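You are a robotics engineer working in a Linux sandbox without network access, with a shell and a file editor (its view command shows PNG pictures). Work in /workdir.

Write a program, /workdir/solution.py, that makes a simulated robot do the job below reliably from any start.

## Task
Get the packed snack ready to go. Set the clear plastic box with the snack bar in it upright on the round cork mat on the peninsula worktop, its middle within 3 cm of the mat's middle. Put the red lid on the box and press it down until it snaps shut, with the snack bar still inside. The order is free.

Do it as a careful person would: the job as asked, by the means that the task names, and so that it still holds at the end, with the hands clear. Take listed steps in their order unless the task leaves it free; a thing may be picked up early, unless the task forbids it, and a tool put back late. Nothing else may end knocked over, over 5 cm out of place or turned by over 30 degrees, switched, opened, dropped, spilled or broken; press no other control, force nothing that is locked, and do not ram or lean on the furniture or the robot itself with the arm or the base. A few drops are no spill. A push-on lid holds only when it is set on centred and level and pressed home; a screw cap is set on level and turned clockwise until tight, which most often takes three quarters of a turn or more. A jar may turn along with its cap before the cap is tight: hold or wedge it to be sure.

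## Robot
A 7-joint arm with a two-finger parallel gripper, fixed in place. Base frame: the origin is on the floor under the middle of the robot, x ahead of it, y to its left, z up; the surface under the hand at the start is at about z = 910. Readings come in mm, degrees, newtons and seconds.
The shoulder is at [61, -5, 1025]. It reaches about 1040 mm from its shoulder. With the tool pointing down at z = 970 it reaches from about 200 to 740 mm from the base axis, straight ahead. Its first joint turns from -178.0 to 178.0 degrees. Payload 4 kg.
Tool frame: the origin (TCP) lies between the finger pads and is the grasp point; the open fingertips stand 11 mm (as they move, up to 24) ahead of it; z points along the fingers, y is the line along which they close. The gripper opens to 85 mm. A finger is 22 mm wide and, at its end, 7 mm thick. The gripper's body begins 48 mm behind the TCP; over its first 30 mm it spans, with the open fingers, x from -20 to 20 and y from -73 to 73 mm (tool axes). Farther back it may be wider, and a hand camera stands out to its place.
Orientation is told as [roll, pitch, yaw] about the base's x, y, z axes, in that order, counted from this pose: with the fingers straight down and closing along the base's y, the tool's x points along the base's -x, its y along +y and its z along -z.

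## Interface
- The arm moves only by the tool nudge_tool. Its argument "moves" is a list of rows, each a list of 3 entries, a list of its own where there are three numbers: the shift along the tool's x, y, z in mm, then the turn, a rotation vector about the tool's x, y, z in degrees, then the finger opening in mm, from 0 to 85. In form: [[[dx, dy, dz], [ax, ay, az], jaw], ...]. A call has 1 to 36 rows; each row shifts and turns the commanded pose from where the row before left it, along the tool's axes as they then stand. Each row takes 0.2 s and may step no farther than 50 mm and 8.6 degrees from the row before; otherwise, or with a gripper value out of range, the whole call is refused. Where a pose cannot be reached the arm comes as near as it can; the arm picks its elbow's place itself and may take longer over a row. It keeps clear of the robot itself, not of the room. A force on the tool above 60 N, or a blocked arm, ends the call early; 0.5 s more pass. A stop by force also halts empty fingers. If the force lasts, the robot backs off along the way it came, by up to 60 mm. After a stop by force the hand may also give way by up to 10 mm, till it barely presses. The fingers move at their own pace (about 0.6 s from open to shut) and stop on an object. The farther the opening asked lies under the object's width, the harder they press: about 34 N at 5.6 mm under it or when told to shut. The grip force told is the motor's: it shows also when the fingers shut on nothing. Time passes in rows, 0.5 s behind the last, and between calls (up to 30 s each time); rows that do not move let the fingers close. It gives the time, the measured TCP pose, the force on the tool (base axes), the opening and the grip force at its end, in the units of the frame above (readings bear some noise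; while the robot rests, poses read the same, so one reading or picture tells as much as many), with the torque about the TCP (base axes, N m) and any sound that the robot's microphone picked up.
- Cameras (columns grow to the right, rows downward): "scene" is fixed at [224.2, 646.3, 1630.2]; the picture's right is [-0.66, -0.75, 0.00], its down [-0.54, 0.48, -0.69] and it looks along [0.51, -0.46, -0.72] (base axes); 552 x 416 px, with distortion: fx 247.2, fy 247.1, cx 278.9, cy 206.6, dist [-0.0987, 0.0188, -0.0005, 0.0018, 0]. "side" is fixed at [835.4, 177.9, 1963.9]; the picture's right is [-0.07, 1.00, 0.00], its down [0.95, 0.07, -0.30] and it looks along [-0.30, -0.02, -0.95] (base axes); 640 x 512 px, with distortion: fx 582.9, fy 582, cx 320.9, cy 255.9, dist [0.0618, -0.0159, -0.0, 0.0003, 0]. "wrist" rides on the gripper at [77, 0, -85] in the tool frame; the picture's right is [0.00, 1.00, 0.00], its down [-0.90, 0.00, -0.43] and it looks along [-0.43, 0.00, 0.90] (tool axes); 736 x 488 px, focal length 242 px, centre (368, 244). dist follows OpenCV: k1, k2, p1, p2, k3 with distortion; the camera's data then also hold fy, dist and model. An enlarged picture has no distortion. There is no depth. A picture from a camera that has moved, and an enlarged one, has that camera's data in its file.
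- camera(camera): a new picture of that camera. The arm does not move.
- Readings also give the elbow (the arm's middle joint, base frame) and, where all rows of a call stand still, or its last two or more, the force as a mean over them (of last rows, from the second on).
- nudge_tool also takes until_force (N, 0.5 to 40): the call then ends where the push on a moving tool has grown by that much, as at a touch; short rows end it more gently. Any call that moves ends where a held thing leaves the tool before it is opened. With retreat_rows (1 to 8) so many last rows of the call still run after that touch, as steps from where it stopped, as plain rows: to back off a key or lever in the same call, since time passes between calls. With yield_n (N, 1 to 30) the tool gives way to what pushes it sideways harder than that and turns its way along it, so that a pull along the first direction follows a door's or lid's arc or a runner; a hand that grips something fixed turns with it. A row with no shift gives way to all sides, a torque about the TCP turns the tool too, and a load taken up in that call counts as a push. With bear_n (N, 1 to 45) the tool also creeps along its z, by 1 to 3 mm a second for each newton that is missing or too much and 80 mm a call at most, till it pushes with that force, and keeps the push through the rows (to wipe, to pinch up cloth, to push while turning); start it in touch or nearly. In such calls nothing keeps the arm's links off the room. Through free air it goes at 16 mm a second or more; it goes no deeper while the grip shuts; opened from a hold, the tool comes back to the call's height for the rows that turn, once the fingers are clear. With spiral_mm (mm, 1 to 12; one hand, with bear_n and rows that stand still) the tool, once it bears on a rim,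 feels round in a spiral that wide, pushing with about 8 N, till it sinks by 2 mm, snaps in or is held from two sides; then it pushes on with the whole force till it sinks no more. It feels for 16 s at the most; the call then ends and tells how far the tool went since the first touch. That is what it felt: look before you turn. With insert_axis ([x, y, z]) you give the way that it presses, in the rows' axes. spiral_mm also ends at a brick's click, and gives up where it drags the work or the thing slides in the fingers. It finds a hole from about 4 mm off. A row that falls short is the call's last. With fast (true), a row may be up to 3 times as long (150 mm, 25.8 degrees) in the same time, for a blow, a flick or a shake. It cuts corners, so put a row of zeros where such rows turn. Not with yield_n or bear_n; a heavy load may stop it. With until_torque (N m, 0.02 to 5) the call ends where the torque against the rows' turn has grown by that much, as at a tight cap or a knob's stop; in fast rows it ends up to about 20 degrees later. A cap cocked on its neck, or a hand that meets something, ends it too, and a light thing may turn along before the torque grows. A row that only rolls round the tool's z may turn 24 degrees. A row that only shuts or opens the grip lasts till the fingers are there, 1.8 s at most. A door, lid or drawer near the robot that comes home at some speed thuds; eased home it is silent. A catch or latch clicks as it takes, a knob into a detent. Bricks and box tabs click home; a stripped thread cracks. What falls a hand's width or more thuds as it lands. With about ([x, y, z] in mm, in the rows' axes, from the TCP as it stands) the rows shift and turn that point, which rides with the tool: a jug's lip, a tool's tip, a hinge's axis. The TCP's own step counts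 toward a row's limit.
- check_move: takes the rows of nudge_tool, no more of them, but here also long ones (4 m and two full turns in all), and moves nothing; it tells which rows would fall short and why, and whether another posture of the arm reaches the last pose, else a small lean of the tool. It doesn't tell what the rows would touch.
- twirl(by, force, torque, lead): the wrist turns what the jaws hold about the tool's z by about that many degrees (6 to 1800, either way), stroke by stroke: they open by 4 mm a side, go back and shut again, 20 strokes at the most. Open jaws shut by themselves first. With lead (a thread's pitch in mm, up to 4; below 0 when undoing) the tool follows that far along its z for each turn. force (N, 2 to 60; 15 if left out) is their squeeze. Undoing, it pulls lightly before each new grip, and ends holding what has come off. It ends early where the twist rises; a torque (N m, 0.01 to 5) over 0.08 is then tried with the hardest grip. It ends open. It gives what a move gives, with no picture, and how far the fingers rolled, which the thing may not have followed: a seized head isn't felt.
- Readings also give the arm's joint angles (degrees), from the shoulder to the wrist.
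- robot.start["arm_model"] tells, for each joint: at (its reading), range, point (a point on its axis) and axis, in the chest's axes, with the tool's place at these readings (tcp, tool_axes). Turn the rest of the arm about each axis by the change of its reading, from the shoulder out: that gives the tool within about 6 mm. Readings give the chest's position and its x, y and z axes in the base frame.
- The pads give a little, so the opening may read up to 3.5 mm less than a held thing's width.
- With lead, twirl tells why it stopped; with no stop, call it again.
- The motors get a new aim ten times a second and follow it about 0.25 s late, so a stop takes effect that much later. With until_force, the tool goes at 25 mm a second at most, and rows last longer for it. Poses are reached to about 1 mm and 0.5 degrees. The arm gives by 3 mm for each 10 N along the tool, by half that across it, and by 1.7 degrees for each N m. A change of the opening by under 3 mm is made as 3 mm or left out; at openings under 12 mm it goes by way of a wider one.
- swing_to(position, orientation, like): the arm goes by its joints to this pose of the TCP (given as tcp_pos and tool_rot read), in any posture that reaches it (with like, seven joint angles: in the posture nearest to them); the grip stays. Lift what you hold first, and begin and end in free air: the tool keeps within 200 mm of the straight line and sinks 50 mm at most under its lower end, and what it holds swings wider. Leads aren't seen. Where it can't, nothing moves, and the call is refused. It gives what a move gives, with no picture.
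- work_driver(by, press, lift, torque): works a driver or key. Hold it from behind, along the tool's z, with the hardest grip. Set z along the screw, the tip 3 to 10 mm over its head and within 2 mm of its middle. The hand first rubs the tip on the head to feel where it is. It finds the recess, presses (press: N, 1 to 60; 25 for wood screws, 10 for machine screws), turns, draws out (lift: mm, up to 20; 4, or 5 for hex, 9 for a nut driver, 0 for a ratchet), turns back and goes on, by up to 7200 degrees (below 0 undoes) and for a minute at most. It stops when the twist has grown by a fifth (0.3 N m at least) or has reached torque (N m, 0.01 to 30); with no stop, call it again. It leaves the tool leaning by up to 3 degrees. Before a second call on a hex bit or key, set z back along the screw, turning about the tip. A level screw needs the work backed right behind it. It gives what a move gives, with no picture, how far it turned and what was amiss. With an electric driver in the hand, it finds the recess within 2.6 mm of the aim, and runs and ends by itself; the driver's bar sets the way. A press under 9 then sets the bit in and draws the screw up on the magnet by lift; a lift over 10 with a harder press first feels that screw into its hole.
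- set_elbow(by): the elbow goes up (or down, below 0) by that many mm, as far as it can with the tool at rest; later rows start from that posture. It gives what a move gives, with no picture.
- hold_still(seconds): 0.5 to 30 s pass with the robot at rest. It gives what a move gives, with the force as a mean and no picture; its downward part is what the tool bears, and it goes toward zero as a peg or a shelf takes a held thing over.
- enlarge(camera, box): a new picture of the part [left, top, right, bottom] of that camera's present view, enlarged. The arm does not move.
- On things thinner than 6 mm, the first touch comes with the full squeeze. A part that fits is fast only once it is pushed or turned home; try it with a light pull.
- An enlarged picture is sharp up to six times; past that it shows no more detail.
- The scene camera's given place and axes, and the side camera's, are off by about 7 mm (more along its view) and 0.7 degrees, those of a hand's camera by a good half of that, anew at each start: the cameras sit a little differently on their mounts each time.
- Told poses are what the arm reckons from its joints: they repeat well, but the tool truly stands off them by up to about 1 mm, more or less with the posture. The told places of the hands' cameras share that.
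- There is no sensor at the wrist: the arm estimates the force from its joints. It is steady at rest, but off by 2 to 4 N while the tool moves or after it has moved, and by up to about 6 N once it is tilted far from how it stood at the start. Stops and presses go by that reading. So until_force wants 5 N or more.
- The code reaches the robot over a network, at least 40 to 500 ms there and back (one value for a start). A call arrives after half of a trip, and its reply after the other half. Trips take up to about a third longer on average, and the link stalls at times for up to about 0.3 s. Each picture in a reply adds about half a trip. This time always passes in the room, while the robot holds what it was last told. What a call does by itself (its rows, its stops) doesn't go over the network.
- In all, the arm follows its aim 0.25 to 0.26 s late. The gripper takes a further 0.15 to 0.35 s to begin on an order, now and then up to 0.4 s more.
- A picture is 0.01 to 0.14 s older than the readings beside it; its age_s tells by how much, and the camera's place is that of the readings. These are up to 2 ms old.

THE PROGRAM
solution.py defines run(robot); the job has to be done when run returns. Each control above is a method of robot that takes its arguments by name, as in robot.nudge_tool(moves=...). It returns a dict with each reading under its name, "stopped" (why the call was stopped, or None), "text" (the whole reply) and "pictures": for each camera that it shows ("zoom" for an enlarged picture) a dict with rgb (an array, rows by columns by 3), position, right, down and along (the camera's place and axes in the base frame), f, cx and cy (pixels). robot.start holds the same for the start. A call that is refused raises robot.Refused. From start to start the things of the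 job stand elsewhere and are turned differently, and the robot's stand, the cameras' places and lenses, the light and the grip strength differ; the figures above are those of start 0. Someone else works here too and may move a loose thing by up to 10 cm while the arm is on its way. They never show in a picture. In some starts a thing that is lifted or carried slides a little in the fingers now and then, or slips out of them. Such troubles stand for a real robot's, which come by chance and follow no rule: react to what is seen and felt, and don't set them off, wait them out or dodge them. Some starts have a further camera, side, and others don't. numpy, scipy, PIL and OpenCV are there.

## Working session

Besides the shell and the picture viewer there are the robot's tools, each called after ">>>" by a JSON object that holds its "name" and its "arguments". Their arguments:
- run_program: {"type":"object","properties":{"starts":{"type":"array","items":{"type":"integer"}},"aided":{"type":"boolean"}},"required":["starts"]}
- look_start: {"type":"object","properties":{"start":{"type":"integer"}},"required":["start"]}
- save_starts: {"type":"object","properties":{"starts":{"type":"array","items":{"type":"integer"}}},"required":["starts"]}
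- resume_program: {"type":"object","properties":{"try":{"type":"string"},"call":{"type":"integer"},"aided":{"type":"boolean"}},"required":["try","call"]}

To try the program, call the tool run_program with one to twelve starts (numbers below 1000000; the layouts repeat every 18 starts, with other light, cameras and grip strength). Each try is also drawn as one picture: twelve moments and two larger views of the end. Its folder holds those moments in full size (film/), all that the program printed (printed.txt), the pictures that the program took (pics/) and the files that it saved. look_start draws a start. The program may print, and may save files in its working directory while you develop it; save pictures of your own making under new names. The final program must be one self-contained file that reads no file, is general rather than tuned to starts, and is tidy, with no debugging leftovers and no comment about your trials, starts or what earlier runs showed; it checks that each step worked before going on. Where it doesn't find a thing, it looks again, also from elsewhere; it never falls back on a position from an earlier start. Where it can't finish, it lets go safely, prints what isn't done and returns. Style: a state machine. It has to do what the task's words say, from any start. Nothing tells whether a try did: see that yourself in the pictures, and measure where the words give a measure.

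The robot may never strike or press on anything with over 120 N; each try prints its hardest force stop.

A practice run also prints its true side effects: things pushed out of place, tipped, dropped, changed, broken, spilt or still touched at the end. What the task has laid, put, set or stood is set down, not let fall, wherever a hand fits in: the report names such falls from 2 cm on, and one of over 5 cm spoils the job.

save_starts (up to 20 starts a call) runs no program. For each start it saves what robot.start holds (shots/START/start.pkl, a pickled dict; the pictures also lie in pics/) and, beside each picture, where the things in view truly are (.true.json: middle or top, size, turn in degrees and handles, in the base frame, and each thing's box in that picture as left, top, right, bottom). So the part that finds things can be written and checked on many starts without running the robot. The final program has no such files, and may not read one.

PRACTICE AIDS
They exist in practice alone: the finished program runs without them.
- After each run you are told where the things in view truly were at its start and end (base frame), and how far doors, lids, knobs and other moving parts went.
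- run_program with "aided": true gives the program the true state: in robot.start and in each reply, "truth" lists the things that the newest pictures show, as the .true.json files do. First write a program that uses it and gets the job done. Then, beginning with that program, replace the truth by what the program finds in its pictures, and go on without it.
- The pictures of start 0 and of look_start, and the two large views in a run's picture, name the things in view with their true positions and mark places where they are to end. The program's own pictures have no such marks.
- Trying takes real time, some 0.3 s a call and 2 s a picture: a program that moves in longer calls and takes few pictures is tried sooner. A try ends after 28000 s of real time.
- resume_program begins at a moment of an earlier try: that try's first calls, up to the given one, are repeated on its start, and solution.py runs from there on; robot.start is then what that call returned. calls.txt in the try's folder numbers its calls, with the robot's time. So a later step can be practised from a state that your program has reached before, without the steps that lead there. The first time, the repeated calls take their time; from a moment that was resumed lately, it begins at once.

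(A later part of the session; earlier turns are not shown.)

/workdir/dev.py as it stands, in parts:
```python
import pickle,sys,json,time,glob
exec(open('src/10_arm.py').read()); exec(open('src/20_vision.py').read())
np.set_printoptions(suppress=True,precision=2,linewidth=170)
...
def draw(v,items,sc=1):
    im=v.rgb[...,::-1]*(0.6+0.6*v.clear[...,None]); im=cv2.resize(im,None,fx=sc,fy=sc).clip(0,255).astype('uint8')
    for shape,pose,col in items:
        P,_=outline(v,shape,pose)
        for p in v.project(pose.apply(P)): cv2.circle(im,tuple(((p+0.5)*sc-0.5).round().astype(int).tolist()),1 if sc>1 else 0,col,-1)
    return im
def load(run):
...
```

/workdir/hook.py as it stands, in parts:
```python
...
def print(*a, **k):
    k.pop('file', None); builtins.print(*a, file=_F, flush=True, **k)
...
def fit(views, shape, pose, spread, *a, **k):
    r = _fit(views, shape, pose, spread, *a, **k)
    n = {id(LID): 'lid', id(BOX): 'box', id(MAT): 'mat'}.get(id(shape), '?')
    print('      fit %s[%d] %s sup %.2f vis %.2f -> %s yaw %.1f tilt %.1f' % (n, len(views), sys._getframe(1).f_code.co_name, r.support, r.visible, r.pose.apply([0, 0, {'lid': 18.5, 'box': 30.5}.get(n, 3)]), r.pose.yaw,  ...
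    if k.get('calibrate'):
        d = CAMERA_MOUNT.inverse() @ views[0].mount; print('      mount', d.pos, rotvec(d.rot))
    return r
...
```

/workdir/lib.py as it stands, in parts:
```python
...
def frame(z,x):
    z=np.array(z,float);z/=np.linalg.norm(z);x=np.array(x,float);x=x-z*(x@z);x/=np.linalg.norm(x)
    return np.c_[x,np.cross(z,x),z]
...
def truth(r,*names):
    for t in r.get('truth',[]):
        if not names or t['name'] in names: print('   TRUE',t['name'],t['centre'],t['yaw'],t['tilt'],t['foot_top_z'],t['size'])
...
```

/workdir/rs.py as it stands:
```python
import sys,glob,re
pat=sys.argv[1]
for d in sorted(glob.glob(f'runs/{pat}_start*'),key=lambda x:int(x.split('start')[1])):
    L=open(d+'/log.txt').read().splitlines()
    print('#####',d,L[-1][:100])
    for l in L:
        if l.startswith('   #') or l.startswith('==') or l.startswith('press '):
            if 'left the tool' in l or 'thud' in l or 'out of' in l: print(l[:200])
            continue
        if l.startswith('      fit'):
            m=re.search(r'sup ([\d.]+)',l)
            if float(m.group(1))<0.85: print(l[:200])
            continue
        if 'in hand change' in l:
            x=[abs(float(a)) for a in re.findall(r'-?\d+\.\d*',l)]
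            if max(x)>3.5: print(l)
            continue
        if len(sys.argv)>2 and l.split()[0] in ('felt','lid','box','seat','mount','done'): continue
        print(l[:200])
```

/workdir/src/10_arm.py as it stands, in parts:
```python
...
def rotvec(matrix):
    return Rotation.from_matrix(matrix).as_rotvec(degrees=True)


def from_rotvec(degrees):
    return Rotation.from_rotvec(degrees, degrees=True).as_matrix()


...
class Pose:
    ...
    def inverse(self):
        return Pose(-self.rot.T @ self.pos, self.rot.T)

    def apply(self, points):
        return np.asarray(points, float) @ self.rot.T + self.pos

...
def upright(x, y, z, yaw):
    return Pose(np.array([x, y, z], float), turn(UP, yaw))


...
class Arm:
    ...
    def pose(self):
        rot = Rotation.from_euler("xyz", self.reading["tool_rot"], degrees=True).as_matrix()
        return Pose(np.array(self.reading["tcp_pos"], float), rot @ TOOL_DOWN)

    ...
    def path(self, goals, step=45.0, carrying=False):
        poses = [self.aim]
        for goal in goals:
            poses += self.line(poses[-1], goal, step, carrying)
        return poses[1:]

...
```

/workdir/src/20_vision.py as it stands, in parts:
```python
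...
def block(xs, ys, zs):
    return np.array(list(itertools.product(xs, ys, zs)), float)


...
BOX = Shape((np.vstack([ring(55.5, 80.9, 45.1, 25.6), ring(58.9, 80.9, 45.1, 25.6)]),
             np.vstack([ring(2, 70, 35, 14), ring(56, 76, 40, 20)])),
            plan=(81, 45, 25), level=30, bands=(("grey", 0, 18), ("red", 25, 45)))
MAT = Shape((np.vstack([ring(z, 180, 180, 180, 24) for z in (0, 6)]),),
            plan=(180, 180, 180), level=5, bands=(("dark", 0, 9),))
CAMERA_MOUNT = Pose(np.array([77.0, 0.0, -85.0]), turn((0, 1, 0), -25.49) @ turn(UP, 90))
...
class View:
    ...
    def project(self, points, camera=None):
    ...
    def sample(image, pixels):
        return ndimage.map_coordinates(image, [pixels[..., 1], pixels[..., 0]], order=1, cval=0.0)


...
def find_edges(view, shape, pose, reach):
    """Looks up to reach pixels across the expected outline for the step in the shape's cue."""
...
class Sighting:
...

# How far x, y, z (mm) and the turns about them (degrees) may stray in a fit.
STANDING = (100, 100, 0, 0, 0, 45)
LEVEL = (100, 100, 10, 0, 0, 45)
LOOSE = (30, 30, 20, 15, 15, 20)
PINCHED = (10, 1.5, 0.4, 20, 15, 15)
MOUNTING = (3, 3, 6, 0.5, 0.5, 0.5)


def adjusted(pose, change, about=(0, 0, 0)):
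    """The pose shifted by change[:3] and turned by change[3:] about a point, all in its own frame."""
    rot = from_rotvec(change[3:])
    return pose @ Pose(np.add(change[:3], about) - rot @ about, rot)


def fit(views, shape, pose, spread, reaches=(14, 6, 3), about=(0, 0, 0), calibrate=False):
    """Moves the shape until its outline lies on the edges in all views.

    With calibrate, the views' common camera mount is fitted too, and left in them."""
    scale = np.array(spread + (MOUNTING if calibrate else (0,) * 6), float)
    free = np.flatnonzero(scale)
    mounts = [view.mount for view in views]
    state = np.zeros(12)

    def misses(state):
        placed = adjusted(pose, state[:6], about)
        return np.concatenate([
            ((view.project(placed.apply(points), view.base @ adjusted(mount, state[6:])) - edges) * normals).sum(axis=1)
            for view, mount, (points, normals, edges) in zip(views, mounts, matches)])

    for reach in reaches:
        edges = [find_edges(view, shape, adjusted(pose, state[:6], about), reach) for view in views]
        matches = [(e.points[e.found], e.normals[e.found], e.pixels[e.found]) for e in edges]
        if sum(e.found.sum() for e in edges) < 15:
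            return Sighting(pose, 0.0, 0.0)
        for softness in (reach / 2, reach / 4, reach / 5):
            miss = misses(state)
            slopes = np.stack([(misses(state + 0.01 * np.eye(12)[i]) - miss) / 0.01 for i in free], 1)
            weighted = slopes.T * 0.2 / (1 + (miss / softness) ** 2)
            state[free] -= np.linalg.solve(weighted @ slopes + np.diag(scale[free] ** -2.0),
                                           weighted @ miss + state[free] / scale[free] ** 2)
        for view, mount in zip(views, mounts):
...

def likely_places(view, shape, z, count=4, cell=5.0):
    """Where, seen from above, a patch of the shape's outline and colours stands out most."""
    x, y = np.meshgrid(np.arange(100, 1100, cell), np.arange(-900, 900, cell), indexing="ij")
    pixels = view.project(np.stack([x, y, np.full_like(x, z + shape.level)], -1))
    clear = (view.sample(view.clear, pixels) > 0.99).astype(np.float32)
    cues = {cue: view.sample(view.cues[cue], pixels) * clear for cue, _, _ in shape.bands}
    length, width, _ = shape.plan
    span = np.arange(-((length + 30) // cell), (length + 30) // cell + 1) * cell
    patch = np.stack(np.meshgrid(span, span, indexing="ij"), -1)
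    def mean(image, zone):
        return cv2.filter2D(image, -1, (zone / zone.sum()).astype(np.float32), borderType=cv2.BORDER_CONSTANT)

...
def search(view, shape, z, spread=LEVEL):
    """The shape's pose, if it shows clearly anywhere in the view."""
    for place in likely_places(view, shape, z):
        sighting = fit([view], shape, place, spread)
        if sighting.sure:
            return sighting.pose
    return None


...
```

>>> {"name": "run_program", "arguments": {"starts": [13,14,15,16,17,10,12,18,19,20,21,22], "aided": true}}

```text
start 13: the program ran to its end; ended at 119 s after 70 calls; force stops 0; side effects: none; picture: runs/018_start13/film.png
truly, at the start (base frame, mm): food box middle [527.0, 310.0, 940.0], turned 90.0 degrees; round place mat middle [589.0, -34.0, 913.0], turned -123.0 degrees; snack bar middle [527.0, 310.0, 924.0], turned 90.0 degrees
truly, at the end (base frame, mm): food box middle [591.0, -29.0, 946.0], turned 88.0 degrees; round place mat middle [589.0, -34.0, 913.0], turned -123.0 degrees; lid middle [591.0, -29.0, 975.0], turned 88.0 degrees; snack bar middle [591.0, -29.0, 930.0], turned 88.0 degrees; apple middle [767.0, 350.0, 943.0], turned 90.0 degrees
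done

start 14: the program ran to its end; ended at 82 s after 51 calls; force stops 0; side effects: none; picture: runs/018_start14/film.png
truly, at the start (base frame, mm): food box middle [510.0, 495.0, 940.0], turned 90.0 degrees; round place mat middle [459.0, 160.0, 913.0], turned -92.0 degrees; lid middle [510.0, -125.0, 928.0], turned 90.0 degrees; snack bar middle [510.0, 495.0, 924.0], turned 90.0 degrees
truly, at the end (base frame, mm): food box middle [466.0, 163.0, 946.0], turned 113.0 degrees; round place mat middle [459.0, 160.0, 913.0], turned -92.0 degrees; lid middle [466.0, 163.0, 975.0], turned 113.0 degrees; snack bar middle [466.0, 162.0, 930.0], turned 112.0 degrees
done

start 15: the program ran to its end; ended at 133 s after 89 calls; force stops 0; side effects: none; picture: runs/018_start15/film.png
truly, at the start (base frame, mm): food box middle [613.0, 310.0, 940.0], turned 90.0 degrees; round place mat middle [755.0, -51.0, 913.0], turned 30.0 degrees; lid middle [613.0, -310.0, 928.0], turned 90.0 degrees
truly, at the end (base frame, mm): food box middle [753.0, -40.0, 946.0], turned 86.0 degrees; round place mat middle [755.0, -51.0, 913.0], turned 30.0 degrees; lid middle [753.0, -40.0, 975.0], turned 86.0 degrees; snack bar middle [753.0, -40.0, 930.0], turned 86.0 degrees; apple middle [853.0, 350.0, 943.0], turned 90.0 degrees
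done

start 16: the program ran to its end; ended at 79 s after 51 calls; force stops 0; side effects: none; picture: runs/018_start16/film.png
truly, at the start (base frame, mm): food box middle [510.0, 368.0, 940.0], turned 90.0 degrees; round place mat middle [689.0, 24.0, 913.0], turned 110.0 degrees; snack bar middle [510.0, 368.0, 924.0], turned 90.0 degrees
truly, at the end (base frame, mm): food box middle [686.0, 23.0, 946.0], turned 92.0 degrees; round place mat middle [689.0, 24.0, 913.0], turned 110.0 degrees; lid middle [686.0, 23.0, 975.0], turned 92.0 degrees; snack bar middle [686.0, 23.0, 930.0], turned 93.0 degrees; apple middle [750.0, 408.0, 943.0], turned 90.0 degrees
done

start 17: the program ran to its end; ended at 82 s after 52 calls; force stops 0; side effects: none; picture: runs/018_start17/film.png
truly, at the start (base frame, mm): food box middle [504.0, 310.0, 940.0], turned 90.0 degrees; round place mat middle [629.0, -1.0, 913.0], turned -7.0 degrees; snack bar middle [504.0, 310.0, 924.0], turned 90.0 degrees; apple middle [744.0, 350.0, 943.0], turned 90.0 degrees
truly, at the end (base frame, mm): food box middle [632.0, 0.0, 946.0], turned 91.0 degrees; round place mat middle [629.0, -1.0, 913.0], turned -7.0 degrees; lid middle [632.0, 0.0, 975.0], turned 91.0 degrees; snack bar middle [632.0, 0.0, 930.0], turned 91.0 degrees; apple middle [744.0, 350.0, 943.0], turned 90.0 degrees
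done

start 10: the program ran to its end; ended at 86 s after 52 calls; force stops 0; side effects: none; picture: runs/018_start10/film.png
truly, at the start (base frame, mm): food box middle [460.0, 499.0, 940.0], turned 90.0 degrees; round place mat middle [504.0, 142.0, 913.0], turned 111.0 degrees; snack bar middle [460.0, 499.0, 924.0], turned 90.0 degrees; lid middle [460.0, -122.0, 928.0], turned 90.0 degrees
truly, at the end (base frame, mm): food box middle [508.0, 145.0, 946.0], turned 108.0 degrees; round place mat middle [504.0, 142.0, 913.0], turned 111.0 degrees; lid middle [508.0, 145.0, 975.0], turned 108.0 degrees; snack bar middle [509.0, 143.0, 930.0], turned 108.0 degrees; apple middle [700.0, 539.0, 943.0], turned 90.0 degrees
done

start 12: the program ran to its end; ended at 109 s after 61 calls; force stops 0; side effects: none; picture: runs/018_start12/film.png
truly, at the start (base frame, mm): food box middle [460.0, 492.0, 940.0], turned 90.0 degrees; round place mat middle [530.0, 138.0, 913.0], turned -114.0 degrees; lid middle [460.0, -128.0, 928.0], turned 90.0 degrees
truly, at the end (base frame, mm): food box middle [532.0, 149.0, 946.0], turned 108.0 degrees; round place mat middle [530.0, 138.0, 913.0], turned -114.0 degrees; lid middle [532.0, 149.0, 975.0], turned 108.0 degrees; snack bar middle [529.0, 146.0, 930.0], turned 105.0 degrees; apple middle [700.0, 532.0, 943.0], turned 90.0 degrees
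done

start 18: the program ran to its end; ended at 215 s after 110 calls; force stops 0; side effects: none; picture: runs/018_start18/film.png
truly, at the start (base frame, mm): food box middle [560.0, 473.0, 940.0], turned 90.0 degrees; round place mat middle [594.0, 120.0, 913.0], turned 141.0 degrees; lid middle [560.0, -147.0, 928.0], turned 90.0 degrees
truly, at the end (base frame, mm): food box middle [602.0, 120.0, 946.0], turned 103.0 degrees; round place mat middle [594.0, 120.0, 913.0], turned 141.0 degrees; lid middle [516.0, -32.0, 931.0], turned 97.0 degrees; snack bar middle [609.0, 122.0, 930.0], turned 103.0 degrees
NOT DONE

start 19: the program ran to its end; ended at 81 s after 52 calls; force stops 0; side effects: none; picture: runs/018_start19/film.png
truly, at the start (base frame, mm): food box middle [510.0, 396.0, 940.0], turned 90.0 degrees; round place mat middle [673.0, 46.0, 913.0], turned 26.0 degrees; lid middle [510.0, -224.0, 928.0], turned 90.0 degrees
truly, at the end (base frame, mm): food box middle [676.0, 54.0, 946.0], turned 95.0 degrees; round place mat middle [673.0, 46.0, 913.0], turned 26.0 degrees; lid middle [676.0, 54.0, 975.0], turned 95.0 degrees; snack bar middle [676.0, 54.0, 930.0], turned 95.0 degrees; apple middle [750.0, 436.0, 943.0], turned 90.0 degrees
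done

start 20: the program ran to its end; ended at 212 s after 103 calls; force stops 0; side effects: none; picture: runs/018_start20/film.png
truly, at the start (base frame, mm): food box middle [544.0, 310.0, 940.0], turned 90.0 degrees; round place mat middle [577.0, 0.0, 913.0], turned 168.0 degrees; snack bar middle [544.0, 310.0, 924.0], turned 90.0 degrees
truly, at the end (base frame, mm): food box middle [581.0, -5.0, 946.0], turned 90.0 degrees; round place mat middle [577.0, 0.0, 913.0], turned 168.0 degrees; snack bar middle [581.0, -5.0, 930.0], turned 89.0 degrees; lid middle [454.0, -43.0, 934.0], turned 90.0 degrees; apple middle [784.0, 350.0, 943.0], turned 90.0 degrees
NOT DONE

start 21: the program ran to its end; ended at 88 s after 52 calls; force stops 0; side effects: none; picture: runs/018_start21/film.png
truly, at the start (base frame, mm): food box middle [560.0, 465.0, 940.0], turned 90.0 degrees; round place mat middle [618.0, 133.0, 913.0], turned -174.0 degrees; lid middle [560.0, -155.0, 928.0], turned 90.0 degrees
truly, at the end (base frame, mm): food box middle [613.0, 137.0, 946.0], turned 104.0 degrees; round place mat middle [618.0, 133.0, 913.0], turned -174.0 degrees; lid middle [613.0, 137.0, 975.0], turned 104.0 degrees; snack bar middle [621.0, 138.0, 930.0], turned 103.0 degrees; apple middle [800.0, 505.0, 943.0], turned 90.0 degrees
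done

start 22: the program ran to its end; ended at 82 s after 52 calls; force stops 0; side effects: none; picture: runs/018_start22/film.png
truly, at the start (base frame, mm): food box middle [748.0, 310.0, 940.0], turned 90.0 degrees; round place mat middle [689.0, -42.0, 913.0], turned -20.0 degrees
truly, at the end (base frame, mm): food box middle [694.0, -43.0, 946.0], turned 86.0 degrees; round place mat middle [689.0, -42.0, 913.0], turned -20.0 degrees; lid middle [694.0, -43.0, 975.0], turned 86.0 degrees; snack bar middle [693.0, -43.0, 930.0], turned 86.0 degrees
done
```

```bash
cd /workdir && python rs.py 018 short | sed -e 's/q\[[^]]*\]//' | cut -c1-170
```

```text
##### runs/018_start10 done
      in hand change [ 1.7 -0.5 -6.2] [-0.6 -3.4 -0.3]
      fit box[1] bring_lid sup 0.84 vis 0.74 -> [508.  142.  946.5] yaw -71.6 tilt 0.0
##### runs/018_start12 done
      in hand change [ 0.3 -4.7  0.6] [-0.6 -0.6  0. ]
      fit mat[3] measure_box sup 0.40 vis 0.60 -> [532.4 136.7 913. ] yaw -1.5 tilt 0.0
measure_box: the mat is not where it was
      in hand change [-0.3  1.8  3.5] [4.6 0.5 0.2]
##### runs/018_start13 done
      in hand change [ 0.9 -1.5 -6.3] [-0.2 -0.4 -0.6]
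   #33 nudge t58.6 [412.4, -181.9, 980.6]  w0.0 Fz-0.1 stopped in row 4: the held thing left the tool; the commande   | lid [478.0, -252.0, 931.0] y91.0 t2 z[920.0, 943.0
bring_lid: stopped in row 4: the held thing left the tool; the commanded pose is now the measured one
      in hand change [0.1 3.4 7.2] [ 9.2 -0.1 -0. ]
##### runs/018_start14 done
      fit mat[3] measure_box sup 0.74 vis 0.60 -> [459.2 161.  913. ] yaw 8.9 tilt 0.0
##### runs/018_start15 done
      in hand change [-0.2 -0.4 -4.9] [-1.3 -0.4 -0.1]
      in hand change [ 2.8  0.5 -1.3] [ 0.3 -3.8 -0.4]
   #31 nudge t58.7 [563.8, -310.2, 980.5]  w0.0 Fz-1.6 stopped in row 3: the held thing left the tool; the commande   | lid [605.0, -312.0, 928.0] y89.0 t0 z[920.0, 937.0
pick_lid: stopped in row 3: the held thing left the tool; the commanded pose is now the measured one
      fit mat[3] measure_box sup 0.80 vis 0.64 -> [755.8 -50.  913. ] yaw 8.9 tilt 0.0
##### runs/018_start16 done
      in hand change [-0.5 -1.7 15.1] [ 0.4 -0.5  0.2]
      fit mat[3] measure_box sup 0.76 vis 0.56 -> [689.9  23.9 913. ] yaw 6.7 tilt 0.0
      fit box[1] bring_lid sup 0.68 vis 0.61 -> [682.1  22.2 946.5] yaw -86.9 tilt 0.0
##### runs/018_start17 done
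      in hand change [ 0.2 -1.2  5.7] [-0.5 -0.3 -0.1]
      fit box[1] bring_lid sup 0.82 vis 0.73 -> [629.   -1.1 946.5] yaw -89.3 tilt 0.0
##### runs/018_start18 not done
      in hand change [ -0.1 -11.9  -7.7] [-11.2   0.   -0.1]
   #33 nudge t59.6 [447.5, 43.3, 980.4]  w0.0 Fz0.8 stopped in row 6: the held thing left the tool; the commande   | lid [515.0, -31.0, 931.0] y97.0 t2 z[920.0, 943.0]
bring_lid: stopped in row 6: the held thing left the tool; the commanded pose is now the measured one
      fit mat[3] measure_box sup 0.77 vis 0.60 -> [594.2 120.1 913. ] yaw -4.8 tilt 0.0
pick_lid: the finger is not in the lid's recess
      fit mat[3] measure_box sup 0.84 vis 0.60 -> [593.8 120.6 913. ] yaw 22.3 tilt 0.0
pick_lid: the finger is not in the lid's recess
      fit mat[3] measure_box sup 0.80 vis 0.60 -> [593.9 120.1 913. ] yaw -21.3 tilt 0.0
pick_lid: the finger is not in the lid's recess
      fit mat[3] measure_box sup 0.83 vis 0.60 -> [594. 120. 913.] yaw 23.8 tilt 0.0
pick_lid: the finger is not in the lid's recess
      fit mat[3] measure_box sup 0.80 vis 0.61 -> [594.7 119.8 913. ] yaw 9.0 tilt 0.0
pick_lid: the finger is not in the lid's recess
not done
##### runs/018_start19 done
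      in hand change [-0.1 -3.1  7.3] [-0.4 -0.1  0. ]
      in hand change [ 0.2  0.3 -5.4] [-0.4 -3.1 -0.3]
      fit box[1] bring_lid sup 0.81 vis 0.74 -> [678.   52.4 946.5] yaw -84.4 tilt 0.0
##### runs/018_start20 not done
      in hand change [ 0.5 -0.5  8.3] [ 0.  -0.5  0.1]
      fit mat[3] measure_box sup 0.64 vis 0.57 -> [578.    0.3 913. ] yaw 17.6 tilt 0.0
measure_box: the mat is not where it was
      fit mat[3] measure_box sup 0.81 vis 0.60 -> [577.6  -0.4 913. ] yaw 5.4 tilt 0.0
   #41 nudge t86.0 [494.5, -310.5, 979.9]  w0.0 Fz0.0 stopped in row 3: the held thing left the tool; the commande   | lid [535.0, -308.0, 928.0] y91.0 t0 z[920.0, 937.0]
pick_lid: stopped in row 3: the held thing left the tool; the commanded pose is now the measured one
   #61 nudge t125.6 [410.3, -100.0, 981.0]  w0.0 Fz-0.5 stopped in row 7: the held thing left the tool; the commande   | lid [448.0, -176.0, 931.0] y90.0 t2 z[920.0, 943.
bring_lid: stopped in row 7: the held thing left the tool; the commanded pose is now the measured one
      fit mat[3] measure_box sup 0.81 vis 0.60 -> [577.7   0.4 913. ] yaw 5.7 tilt 0.0
   #81 nudge t163.6 [409.8, -4.3, 979.9]  w0.0 Fz-0.3 stopped in row 4: the held thing left the tool; the commande   | lid [454.0, -43.0, 934.0] y90.0 t0 z[926.0, 943.0]
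bring_lid: stopped in row 4: the held thing left the tool; the commanded pose is now the measured one
      fit mat[3] measure_box sup 0.65 vis 0.61 -> [576.3  -0.  913. ] yaw -2.4 tilt 0.0
measure_box: the mat is not where it was
      fit mat[3] measure_box sup 0.65 vis 0.60 -> [576.3   0.2 913. ] yaw 0.7 tilt 0.0
measure_box: the mat is not where it was
not done
##### runs/018_start21 done
      in hand change [  1.3 -12.1 -13. ] [-12.3  -1.   -0.2]
      in hand change [-0.3  0.1  3.2] [4.2 0.1 0.4]
      fit box[1] bring_lid sup 0.72 vis 0.77 -> [613.5 137.4 946.5] yaw -74.9 tilt 0.0
##### runs/018_start22 done
      in hand change [-0.2  0.7  8.4] [ 5.  -0.6 -0.4]
      fit box[1] bring_lid sup 0.83 vis 0.64 -> [693.5 -44.2 946.5] yaw -93.9 tilt 0.0
```

```bash
cd /workdir && cat > mv.py <<'E'
import sys,glob,re,numpy as np
for pat in sys.argv[1:]:
  for d in sorted(glob.glob(f'runs/{pat}_start*'),key=lambda x:int(x.split('start')[1])):
    import os
    f=d+'/log.txt' if os.path.exists(d+'/log.txt') else d+'/printed.txt'
    last={}; wprev=85; st=''
    for l in open(f):
        if l.startswith('=='): st=l.strip()
        m=re.search(r' w([\d.]+) ',l); w=float(m.group(1)) if m else wprev
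        for name,c in re.findall(r'\| ([a-z ]+?) \[([^\]]*)\]',l):
            c=np.array(eval(c))
            if name in last and np.linalg.norm(c-last[name])>8 and name!='snack ba' and not (2<w<20 or 2<wprev<20): print(d,st,l[:22],name,last[name],'->',c)
            last[name]=c
        wprev=w
E
python mv.py 015 018; head -5 runs/018_start13/log.txt | cut -c1-400; cat > t11.py <<'E'
exec(open('dev.py').read())
import re
ims=[]
for run in ('018_start12','018_start20'):
    V=load(run); blk=open(f'runs/{run}/log.txt').read().split('== measure_box')[1].split('== ')[0]
    ns=[int(x) for x in re.findall(r'#(\d+) camera',blk)]
    vs=[V[n] for n in ns]; t=[t for k,t in vs[0].truth.items() if 'mat' in k][0]
    tp=upright(*t['centre'][:2],910,0)
    s=fit(vs,MAT,tp,STANDING,(20,8,3)); print(s.support,s.pose.pos)
    row=[]
    for v in vs[:2]:
        im=draw(v,[(MAT,s.pose,(0,255,0))],1); e=find_edges(v,MAT,s.pose,3)
        for p,f in zip(e.pixels,e.found): cv2.circle(im,tuple(p.round().astype(int).tolist()),0 if f else 2,(255,255,0) if f else (0,0,255),-1)
        row.append(im)
    ims.append(np.hstack(row))
cv2.imwrite('o.png',np.vstack(ims))
E
python t11.py
```

```text
== survey
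   #1 nudge t1.3 [433.1, 154.3, 1171.8] q[ -4  16 -38  68  10  99 148] w85.2 Fz-0.1    | food box [527.0, 310.0, 940.0] y90.0 t0 z[910.0, 971.0] | round pl [589.0, -34.0, 913.0] y-123.0 t0 z[910.0, 916.0] | snack ba [527.0, 310.0, 924.0] y90.0 t0 z[914.0, 935.0]
   #2 swing t9.7 [440.1, 60.0, 1279.8] q[13 -3  1 70  5 91 -2] w85.2 Fz1.4   
   #3 camera ['taken'] 
      fit mat[1] search sup 1.00 vis 1.00 -> [588.6 -33.2 903.9] yaw -0.4 tilt 0.0
0.31107954545454547 [531.35 140.19 910.  ]
0.413012729844413 [578.93  -0.02 910.  ]
```

View /workdir/o.png

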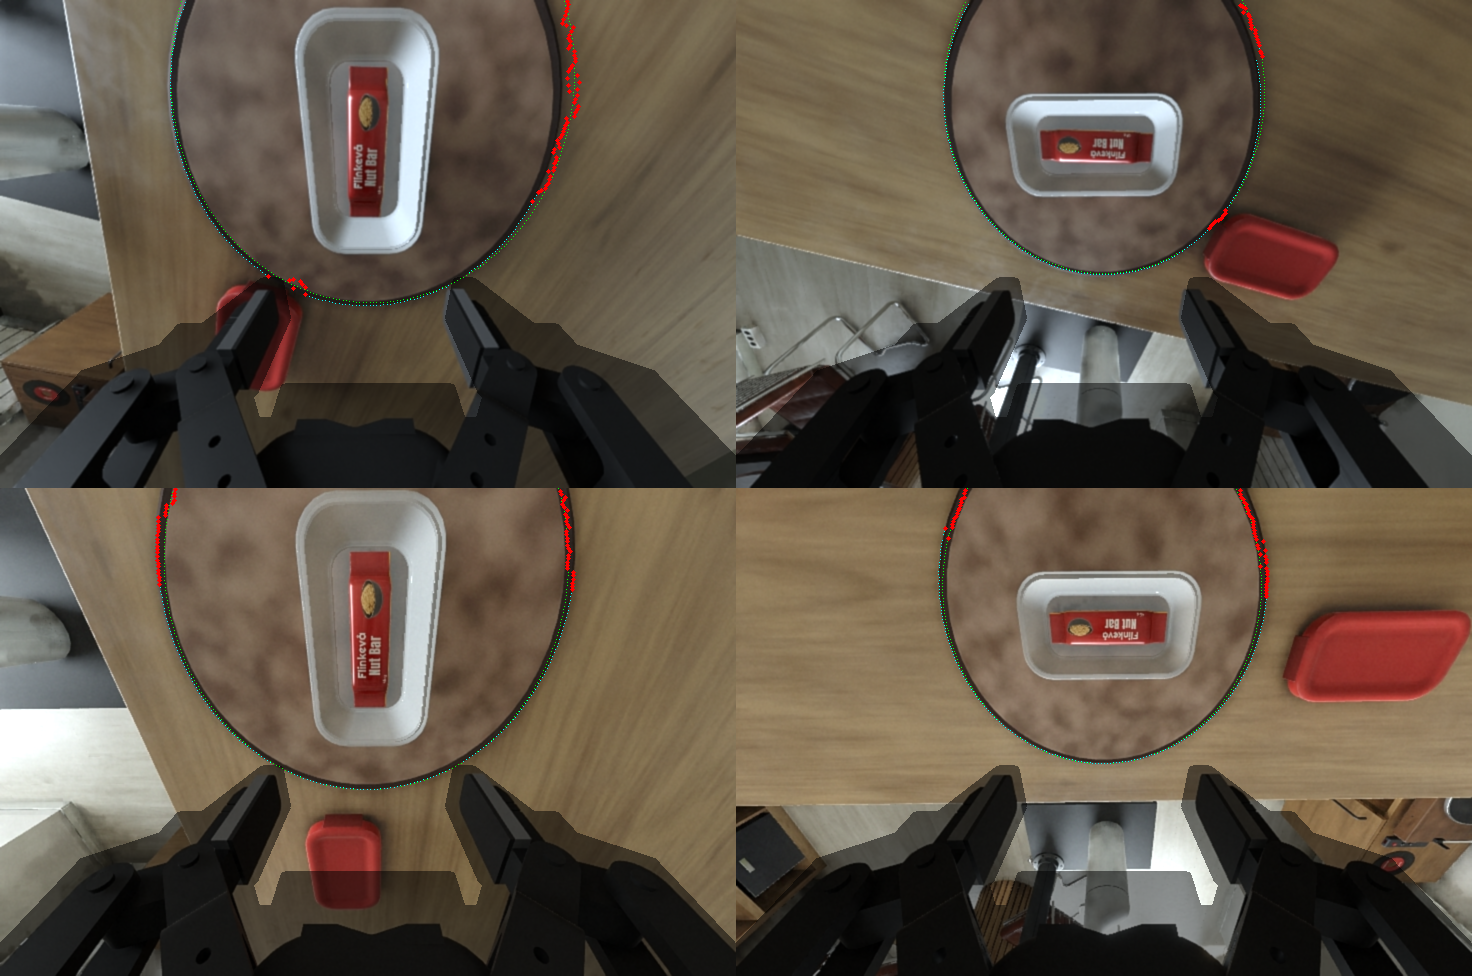

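```bash
cd /workdir && cp -r src src_v1 && python - <<'E'
s=open('src/20_vision.py').read()
a=s.index('# How far x, y, z (mm)'); b=s.index('def likely_places')
s=s[:a]+'''# How far x, y, z (mm) and the turns about them (degrees) may stray in a fit.
STANDING = (100, 100, 0, 0, 0, 45)
LEVEL = (100, 100, 10, 0, 0, 45)
LOOSE = (30, 30, 20, 15, 15, 20)
ON_RIM = (10, 1.5, 0.4, 20, 15, 15)
ON_WALL = (10, 2, 2, 20, 15, 15)
MOUNTING = (3, 3, 6, 0.5, 0.5, 0.5)


def adjusted(pose, change, about=(0, 0, 0)):
    """The pose shifted by change[:3] and turned by change[3:] about a point, all in its own frame."""
    rot = from_rotvec(change[3:])
    return pose @ Pose(np.add(change[:3], about) - rot @ about, rot)


def fit_together(views, guesses, reaches, about=(0, 0, 0), mount_spread=(0,) * 6):
    """Moves each guess (shape, pose, spread) until its outline lies on the edges in all views.

    With a mount_spread, the views' common camera mount is fitted too, and left in them."""
    scale = np.array([spread for _, _, spread in guesses] + [mount_spread], float).ravel()
    free = np.flatnonzero(scale)
    mounts = [view.mount for view in views]
    state = np.zeros(len(scale))

    def poses(state):
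        return [adjusted(pose, change, about) for (_, pose, _), change in zip(guesses, state.reshape(-1, 6))]

    def misses(state):
        cameras = [view.base @ adjusted(mount, state[-6:]) for view, mount in zip(views, mounts)]
        return [np.concatenate([((view.project(pose.apply(e.points), camera) - e.pixels) * e.normals).sum(axis=1)[e.found]
                                for view, camera, e in zip(views, cameras, its_edges)])
                for pose, its_edges in zip(poses(state), edges)]

    for reach in reaches:
        edges = [[find_edges(view, shape, pose, reach) for view in views]
                 for (shape, _, _), pose in zip(guesses, poses(state))]
        if any(len(miss) < 15 for miss in misses(state)):
            return [Sighting(pose, 0.0, 0.0) for _, pose, _ in guesses]
        for softness in (reach / 2, reach / 4, reach / 5):
            miss = np.concatenate(misses(state))
            slopes = np.stack([(np.concatenate(misses(state + step)) - miss) / 0.01
                               for step in 0.01 * np.eye(len(state))[free]], 1)
            weighted = slopes.T * 0.2 / (1 + (miss / softness) ** 2)
            state[free] -= np.linalg.solve(weighted @ slopes + np.diag(scale[free] ** -2.0),
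                                           weighted @ miss + state[free] / scale[free] ** 2)
        for view, mount in zip(views, mounts):
            view.mount = adjusted(mount, state[-6:])
    sightings = []
    for pose, miss, its_edges in zip(poses(state), misses(state), edges):
        seen = sum(len(e.found) for e in its_edges)
        sightings.append(Sighting(pose, np.sum(np.abs(miss) < 1.5) / seen, seen / sum(e.total for e in its_edges)))
    return sightings


def fit(views, shape, pose, spread, reaches=(25, 10, 4, 3), about=(0, 0, 0)):
    return fit_together(views, [(shape, pose, spread)], reaches, about)[0]


'''+s[b:]
s=s.replace("sighting = fit([view], shape, place, spread)\n","sighting = fit([view], shape, place, spread, (14, 6, 3))\n")
open('src/20_vision.py','w').write(s)
E
cat > t12.py <<'E'
exec(open('dev.py').read())
import re,os
np.set_printoptions(precision=1)
for run in ['018_start18','018_start20','018_start12','018_start15','018_start16','018_start22','015_start4','015_start5']:
    V=load(run); f=f'runs/{run}/log.txt'; txt=open(f if os.path.exists(f) else f'runs/{run}/printed.txt').read()
    for blk in txt.split('== measure_box')[1:3]:
        ns=[int(x) for x in re.findall(r'#(\d+) camera',blk.split('== ')[0])]
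        vs=[V[n] for n in ns]; 
        t=[t for k,t in vs[1].truth.items() if 'mat' in k][0]; mat=upright(*t['centre'][:2],910,0)
        t=[t for k,t in vs[1].truth.items() if 'box' in k][0]; box=upright(*t['centre'][:2],916,t['yaw'])
        out=run[4:]
        for G in ([(BOX,box,STANDING)],[(BOX,box,STANDING),(MAT,mat,(100,100,0,0,0,0))]):
            for v in vs: v.mount=CAMERA_MOUNT
            S=fit_together(vs,G,(18,8,4,3),mount_spread=MOUNTING); d=CAMERA_MOUNT.inverse()@vs[0].mount
            out+=' | %s %s %s %.1f M%s%s'%([round(float(s.support),2) for s in S],(S[0].pose.pos-box.pos)[:2],(S[-1].pose.pos-G[-1][1].pos)[:2] if len(S)>1 else '',S[0].pose.yaw-box.yaw,d.pos,np.round(rotvec(d.rot),2))
        floor = box.apply(block(np.arange(-64, 65, 4), np.arange(-30, 31, 3), (18,))); v=vs[1]
        print(out,'bar %.2f'%np.mean(v.sample(v.cues['red'],v.project(floor))-np.median(v.cues['red'])>0.25))
E
python t12.py; grep -h -o "press [0-9]* .*\[.*'\]" runs/018*/log.txt | sed 's/\[[^]]*\] \[[^]]*\]//' | sort | uniq -c; grep -h '^seat' runs/018*/log.txt runs/015*/printed.txt
```

```text
start18 | [1.0] [-0.7 -0. ]  -0.1 M[0.5 2.5 0.8][-0.2  0.1  0. ] | [1.0, 0.9] [-0.7  0.2] [-0.  0.] -0.1 M[ 0.3  3.8 -0.2][-0.1  0.1  0.1] bar 0.52
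start18 | [1.0] [-0.4 -0.1]  -0.0 M[1.2 2.9 1. ][-0.2 -0.  -0. ] | [0.98, 0.85] [-0.3 -0.3] [ 0.5 -0.2] -0.1 M[ 0.6  3.7 -0.4][-0.1  0.1  0.1] bar 0.54
start20 | [1.0] [-0.1 -0.3]  -0.1 M[0.1 0.  8.3][-0.3 -0.2 -0.1] | [0.99, 0.91] [0.  0.1] [1.  0.2] -0.1 M[-0.1  0.9  7.1][-0.2 -0.1 -0.1] bar 0.48
start20 | [1.0] [-0.2 -0.3]  -0.0 M[-2.   0.9  8.7][-0.1  0.3  0.1] | [0.98, 0.95] [-0.2 -0.1] [0.4 0.3] -0.0 M[-0.9  0.9  7. ][-0.2  0.   0. ] bar 0.48
start12 | [1.0] [ 0.1 -0.6]  -0.3 M[ 3.6 -2.7 -1.3][0.1 0.2 0.1] | [0.85, 0.98] [-0.1 -0.6] [ 2.1 -1. ] -0.3 M[ 3.5  0.1 -3. ][0.4 0.2 0.1] bar 0.51
start12 | [1.0] [ 0.2 -0.5]  -0.1 M[ 3.8 -2.9 -1.2][0.1 0.2 0. ] | [0.83, 0.98] [-0.  -0.6] [ 2.1 -0.9] -0.2 M[ 3.5  0.2 -3. ][0.4 0.2 0.1] bar 0.50
start15 | [1.0] [ 0.3 -0.3]  0.5 M[-1.3 -1.7 -7. ][0.3 0.3 0.2] | [0.99, 0.9] [-0.  -0.2] [0.5 0.5] 0.5 M[-1.5 -0.3 -8.6][0.3 0.4 0.2] bar 0.47
start15 | [1.0] [ 0.2 -0.2]  0.5 M[-0.8 -2.5 -7.3][0.1 0.2 0.1] | [1.0, 0.91] [ 0.  -0.2] [0.2 0.6] 0.6 M[-1.3 -1.2 -8.6][0.1 0.4 0.1] bar 0.47
start16 | [1.0] [-0.3 -0.1]  0.7 M[-0.4 -4.2 13.8][0.3 0.1 0. ] | [0.86, 0.9] [-0.4  0.5] [1.  0.1] 0.7 M[-0.3 -3.3 11.7][0.2 0.  0. ] bar 0.46
start22 | [1.0] [ 0.  -0.7]  0.2 M[2.2 2.8 4. ][-0.1  0.2  0.1] | [1.0, 0.98] [ 0.1 -0.3] [ 0.3 -0.7] 0.3 M[2.2 4.5 3. ][0.2 0.2 0.1] bar 0.48
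start4 | [1.0] [ 0.3 -0.6]  0.0 M[-2.9  3.6  0.1][-0.3  0.4  0.2] | [0.97, 0.96] [ 0.4 -0.1] [ 1.3 -0.6] 0.0 M[-2.5  4.8 -1.4][-0.2  0.2  0.2] bar 0.46
start5 | [1.0] [-0.2 -0.7]  -0.9 M[ 2.3 -1.3  4.7][-0.3  0.3  0.1] | [1.0, 1.0] [-0.2 -0.6] [-1.3 -0.2] -1.0 M[ 2.9 -1.2  3.8][-0.4  0.1  0.1] bar 0.48
      1 press 12  ['snap']
      3 press 16  ['snap']
      5 press 20  ['snap']
      1 press 28  ['snap']
seat True [-1.4  1.1 43.8] [1.8 0.  0.1]
seat True [-1.1 -0.2 43.8] [1.6 0.  0.1]
seat True [-0.9  1.4 48.1] [1.8 0.1 0.2]
seat True [-1.4  0.9 43.6] [1.5 0.2 0. ]
seat True [-2.  -1.6 61.4] [-0.1  3.6 -0.1]
seat True [-1.3  0.7 43.5] [ 1.4  0.1 -0. ]
seat True [-1.2  1.1 43.6] [ 1.7 -0.1  0.1]
seat True [-1.4  1.2 43.5] [1.6 0.  0.1]
seat True [-1.   1.  42.5] [ 1.7  0.3 -0. ]
seat True [ 0.2  0.4 43.5] [ 1.7 -0.2  0.1]
seat True [-1.   1.  43.5] [ 1.5  0.1 -0.2]
seat True [-1.1  0.8 42.7] [1.5 0.1 0.1]
seat True [-1.5  0.8 44. ] [ 1.7 -0.  -0.1]
seat True [-1.3  0.3 43. ] [ 1.5 -0.2 -0.1]
seat True [-1.   0.6 41.9] [ 1.2 -0.  -0.2]
seat True [-1.3  0.3 43.6] [1.7 0.2 0.2]
seat True [-0.8  0.7 42.8] [ 1.3 -0.3  0.1]
seat True [-1.2  0.3 44.1] [ 1.4  0.  -0.1]
seat True [-1.1  0.8 42.4] [ 1.6  0.1 -0.1]
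seat True [-1.5  0.2 43. ] [ 1.3 -0.1  0.2]
```

```bash
cd /workdir && grep -B2 '^seat' runs/018_start15/log.txt runs/018_start13/log.txt | cut -c20-260; cat > t13.py <<'E'
exec(open('dev.py').read())
import re,os
from scipy.optimize import least_squares
np.set_printoptions(precision=2)
for run in ['018_start18','018_start20','018_start12','018_start15','018_start16','018_start22','015_start4','015_start5']:
    V=load(run); f=f'runs/{run}/log.txt'; txt=open(f if os.path.exists(f) else f'runs/{run}/printed.txt').read()
    for blk in txt.split('== measure_box')[1:2]:
        ns=[int(x) for x in re.findall(r'#(\d+) camera',blk.split('== ')[0])]
        vs=[V[n] for n in ns]; 
        t=[t for k,t in vs[1].truth.items() if 'mat' in k][0]; mat=upright(*t['centre'][:2],910,0)
        t=[t for k,t in vs[1].truth.items() if 'box' in k][0]; box=upright(*t['centre'][:2],916,t['yaw'])
        for v in vs: v.mount=CAMERA_MOUNT
        S=fit_together(vs,[(BOX,box,STANDING),(MAT,mat,(100,100,0,0,0,0))],(18,8,4,3),mount_spread=MOUNTING)
        E=[[find_edges(v,sh,s.pose,4) for v in vs] for sh,s in zip((BOX,MAT),S)]
        f0=vs[0].focal.copy(); c0=vs[0].centre.copy(); m0=vs[0].mount
        def res(x,ix):
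            p=np.zeros(18); p[ix]=x; out=[]
            for k,(s,es) in enumerate(zip(S,E)):
                pose=adjusted(s.pose,(p[6],p[7],0,0,0,p[8]) if k==0 else (p[9],p[10],0,0,0,0))
                for v,e in zip(vs,es):
                    v.focal=f0*(1+p[11]/100); P=e.points*((1+p[12]/180,1+p[12]/180,1) if k else 1)
                    px=v.project(pose.apply(P),v.base@adjusted(m0,p[:6]))
                    q=(px-c0)/f0; px=c0+(px-c0)*(1+p[13]/100*(q**2).sum(1))[:,None]+p[14:16]
                    out.append(((px-e.pixels)*e.normals).sum(1)[e.found])
            return np.concatenate(out)
        out=run[4:]+' f%.1f'%f0[0]
        for name,ex in (('-',[]),('f',[11]),('R',[12]),('k',[13]),('fkc',[11,13,14,15])):
            ix=list(range(11))+ex; r=least_squares(res,np.zeros(len(ix)),args=(ix,),loss='soft_l1',f_scale=0.5)
            out+=' | %s %.2f %s'%(name,np.mean(np.minimum(np.abs(r.fun),2)),r.x[11:])
        print(out)
E
python t13.py
```

```text
g.txt-      in hand change [ 0.  -0.1  0.2] [ 0.3 -0.2 -0.2]
g.txt-   #55 nudge t95.9 [702.3, -39.0, 1022.3] q[  8  38  27  61 -24  71 -76] w12.9 Fz-0.9 stopped in row 8: the force on the tool changed by as much a   | food box [752.0, -40.0, 946.0] y86.0 t0 z[916.0, 977.0] | lid [750.0, -40.0, 996.0] 
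g.txt:seat True [-2.  -1.6 61.4] [-0.1  3.6 -0.1]

g.txt-      in hand change [-2.6  0.1 -0.9] [-1.1  3.2  1.3]
g.txt-   #57 nudge t103.5 [543.2, -24.5, 1007.9] q[  4  19   4  92   5  60 -95] w12.0 Fz2.3 stopped in row 19: the force on the tool changed by as much    | food box [591.0, -29.0, 947.0] y88.0 t1 z[916.0, 977.0] | lid [591.0, -29.0, 979.0] 
g.txt:seat True [-0.9  1.4 48.1] [1.8 0.1 0.2]
start18 f241.6 | - 0.35 [] | f 0.35 [0.31] | R 0.31 [-1.35] | k 0.32 [-0.72] | fkc 0.24 [-0.64 -1.89 -0.8   6.38]
start20 f241.6 | - 0.41 [] | f 0.39 [0.96] | R 0.35 [-1.64] | k 0.37 [-1.24] | fkc 0.21 [-0.11 -2.32  0.36  9.12]
start12 f241.6 | - 0.42 [] | f 0.41 [0.2] | R 0.33 [-2.11] | k 0.38 [-0.91] | fkc 0.26 [-1.14 -2.62  0.58  8.98]
start15 f241.6 | - 0.52 [] | f 0.51 [-1.49] | R 0.38 [-1.59] | k 0.49 [-1.07] | fkc 0.30 [-1.17 -2.2  -0.81  8.38]
start16 f241.6 | - 0.54 [] | f 0.53 [0.87] | R 0.43 [-2.28] | k 0.46 [-1.47] | fkc 0.29 [-0.86 -2.69 -0.3  10.47]
start22 f241.6 | - 0.38 [] | f 0.38 [0.35] | R 0.30 [-1.39] | k 0.34 [-1.1] | fkc 0.20 [-0.46 -1.97  0.55  7.37]
start4 f241.6 | - 0.44 [] | f 0.43 [0.7] | R 0.36 [-1.67] | k 0.40 [-0.98] | fkc 0.25 [-0.42 -2.43 -0.63 10.34]
start5 f241.6 | - 0.29 [] | f 0.28 [-0.36] | R 0.20 [-0.74] | k 0.21 [-0.66] | fkc 0.16 [-0.3  -1.   -0.36  3.24]
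```

```bash
cd /workdir && sed -i 's/MAT = Shape((np.vstack(\[ring(z, 180, 180, 180, 24) for z in (0, 6)\]),),/MAT = Shape((np.vstack([ring(z, r, r, r, 24) for z, r in ((1, 178), (3, 179), (5.5, 178))]),),/' src/20_vision.py && python t12.py | cut -d'|' -f1,3 && python t13.py | cut -c1-110
```

```text
start18 | [1.0, 0.92] [-0.7 -0.2] [ 0.3 -0. ] -0.1 M[0.4 3.1 1.8][-0.   0.1  0. ] bar 0.52
start18 | [1.0, 0.87] [-0.4 -0.3] [1.  0.1] -0.0 M[0.6 3.2 1.8][-0.   0.1  0.1] bar 0.53
start20 | [1.0, 0.9] [-0.  -0.5] [0.9 0.3] -0.0 M[-0.3  1.   9.3][ 0.1 -0.1 -0.1] bar 0.47
start20 | [0.99, 0.9] [-0.2  0.1] [ 0.6 -0.1] 0.0 M[-0.5  0.8  9.3][-0.  -0.1 -0.1] bar 0.48
start12 | [1.0, 0.97] [ 0.1 -0.6] [ 1.9 -0.9] -0.3 M[ 3.5 -2.9 -1.3][0.1 0.2 0.1] bar 0.50
start12 | [1.0, 0.98] [ 0.2 -0.5] [ 2.1 -0.8] -0.1 M[ 3.6 -3.1 -1.2][0.1 0.2 0.1] bar 0.50
start15 | [1.0, 0.98] [ 0.3 -0.3] [0.9 0.3] 0.5 M[-1.3 -2.7 -6.9][0.1 0.3 0.2] bar 0.46
start15 | [1.0, 0.94] [ 0.2 -0.2] [0.6 0.5] 0.6 M[-1.1 -3.  -6.9][0.1 0.3 0.1] bar 0.47
start16 | [1.0, 0.92] [-0.4 -0. ] [0.6 0.2] 0.7 M[ 0.2 -4.5 13.5][ 0.2 -0.1 -0.1] bar 0.46
start22 | [1.0, 0.97] [ 0. -1.] [ 0.2 -0.6] 0.3 M[2.  3.7 5.3][0.2 0.2 0.1] bar 0.47
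start4 | [1.0, 0.89] [ 0.3 -0.6] [ 1.1 -0.9] 0.1 M[-2.5  4.   0.7][-0.1  0.3  0.1] bar 0.45
start5 | [0.95, 0.98] [-0.2 -1.1] [-1.5 -0.3] -1.0 M[ 2.9 -2.3  6.1][-0.4  0.1  0. ] bar 0.48
start18 f241.6 | - 0.40 [] | f 0.29 [1.77] | R 0.30 [0.99] | k 0.38 [0.51] | fkc 0.26 [ 1.77  0.05 -0.99  2.4 
start20 f241.6 | - 0.38 [] | f 0.28 [2.15] | R 0.34 [0.75] | k 0.36 [0.29] | fkc 0.20 [ 2.36 -0.59  0.37  5.42
start12 f241.6 | - 0.32 [] | f 0.29 [0.98] | R 0.32 [0.23] | k 0.32 [-0.02] | fkc 0.23 [ 1.29 -0.81  0.2   5.2
start15 f241.6 | - 0.39 [] | f 0.35 [1.29] | R 0.36 [0.62] | k 0.38 [0.29] | fkc 0.29 [ 1.49 -0.58 -1.    5.14
start16 f241.6 | - 0.41 [] | f 0.39 [1.12] | R 0.42 [0.09] | k 0.41 [-0.13] | fkc 0.29 [ 1.52 -1.14 -0.24  7.3
start22 f241.6 | - 0.36 [] | f 0.26 [1.99] | R 0.28 [0.98] | k 0.33 [0.51] | fkc 0.20 [ 2.05 -0.09  0.45  3.48
start4 f241.6 | - 0.39 [] | f 0.33 [1.76] | R 0.35 [0.68] | k 0.38 [0.32] | fkc 0.25 [ 2.12 -0.66 -0.59  6.31]
start5 f241.6 | - 0.48 [] | f 0.29 [2.33] | R 0.19 [1.62] | k 0.39 [0.93] | fkc 0.16 [ 2.17  0.96 -0.62 -0.62]
```

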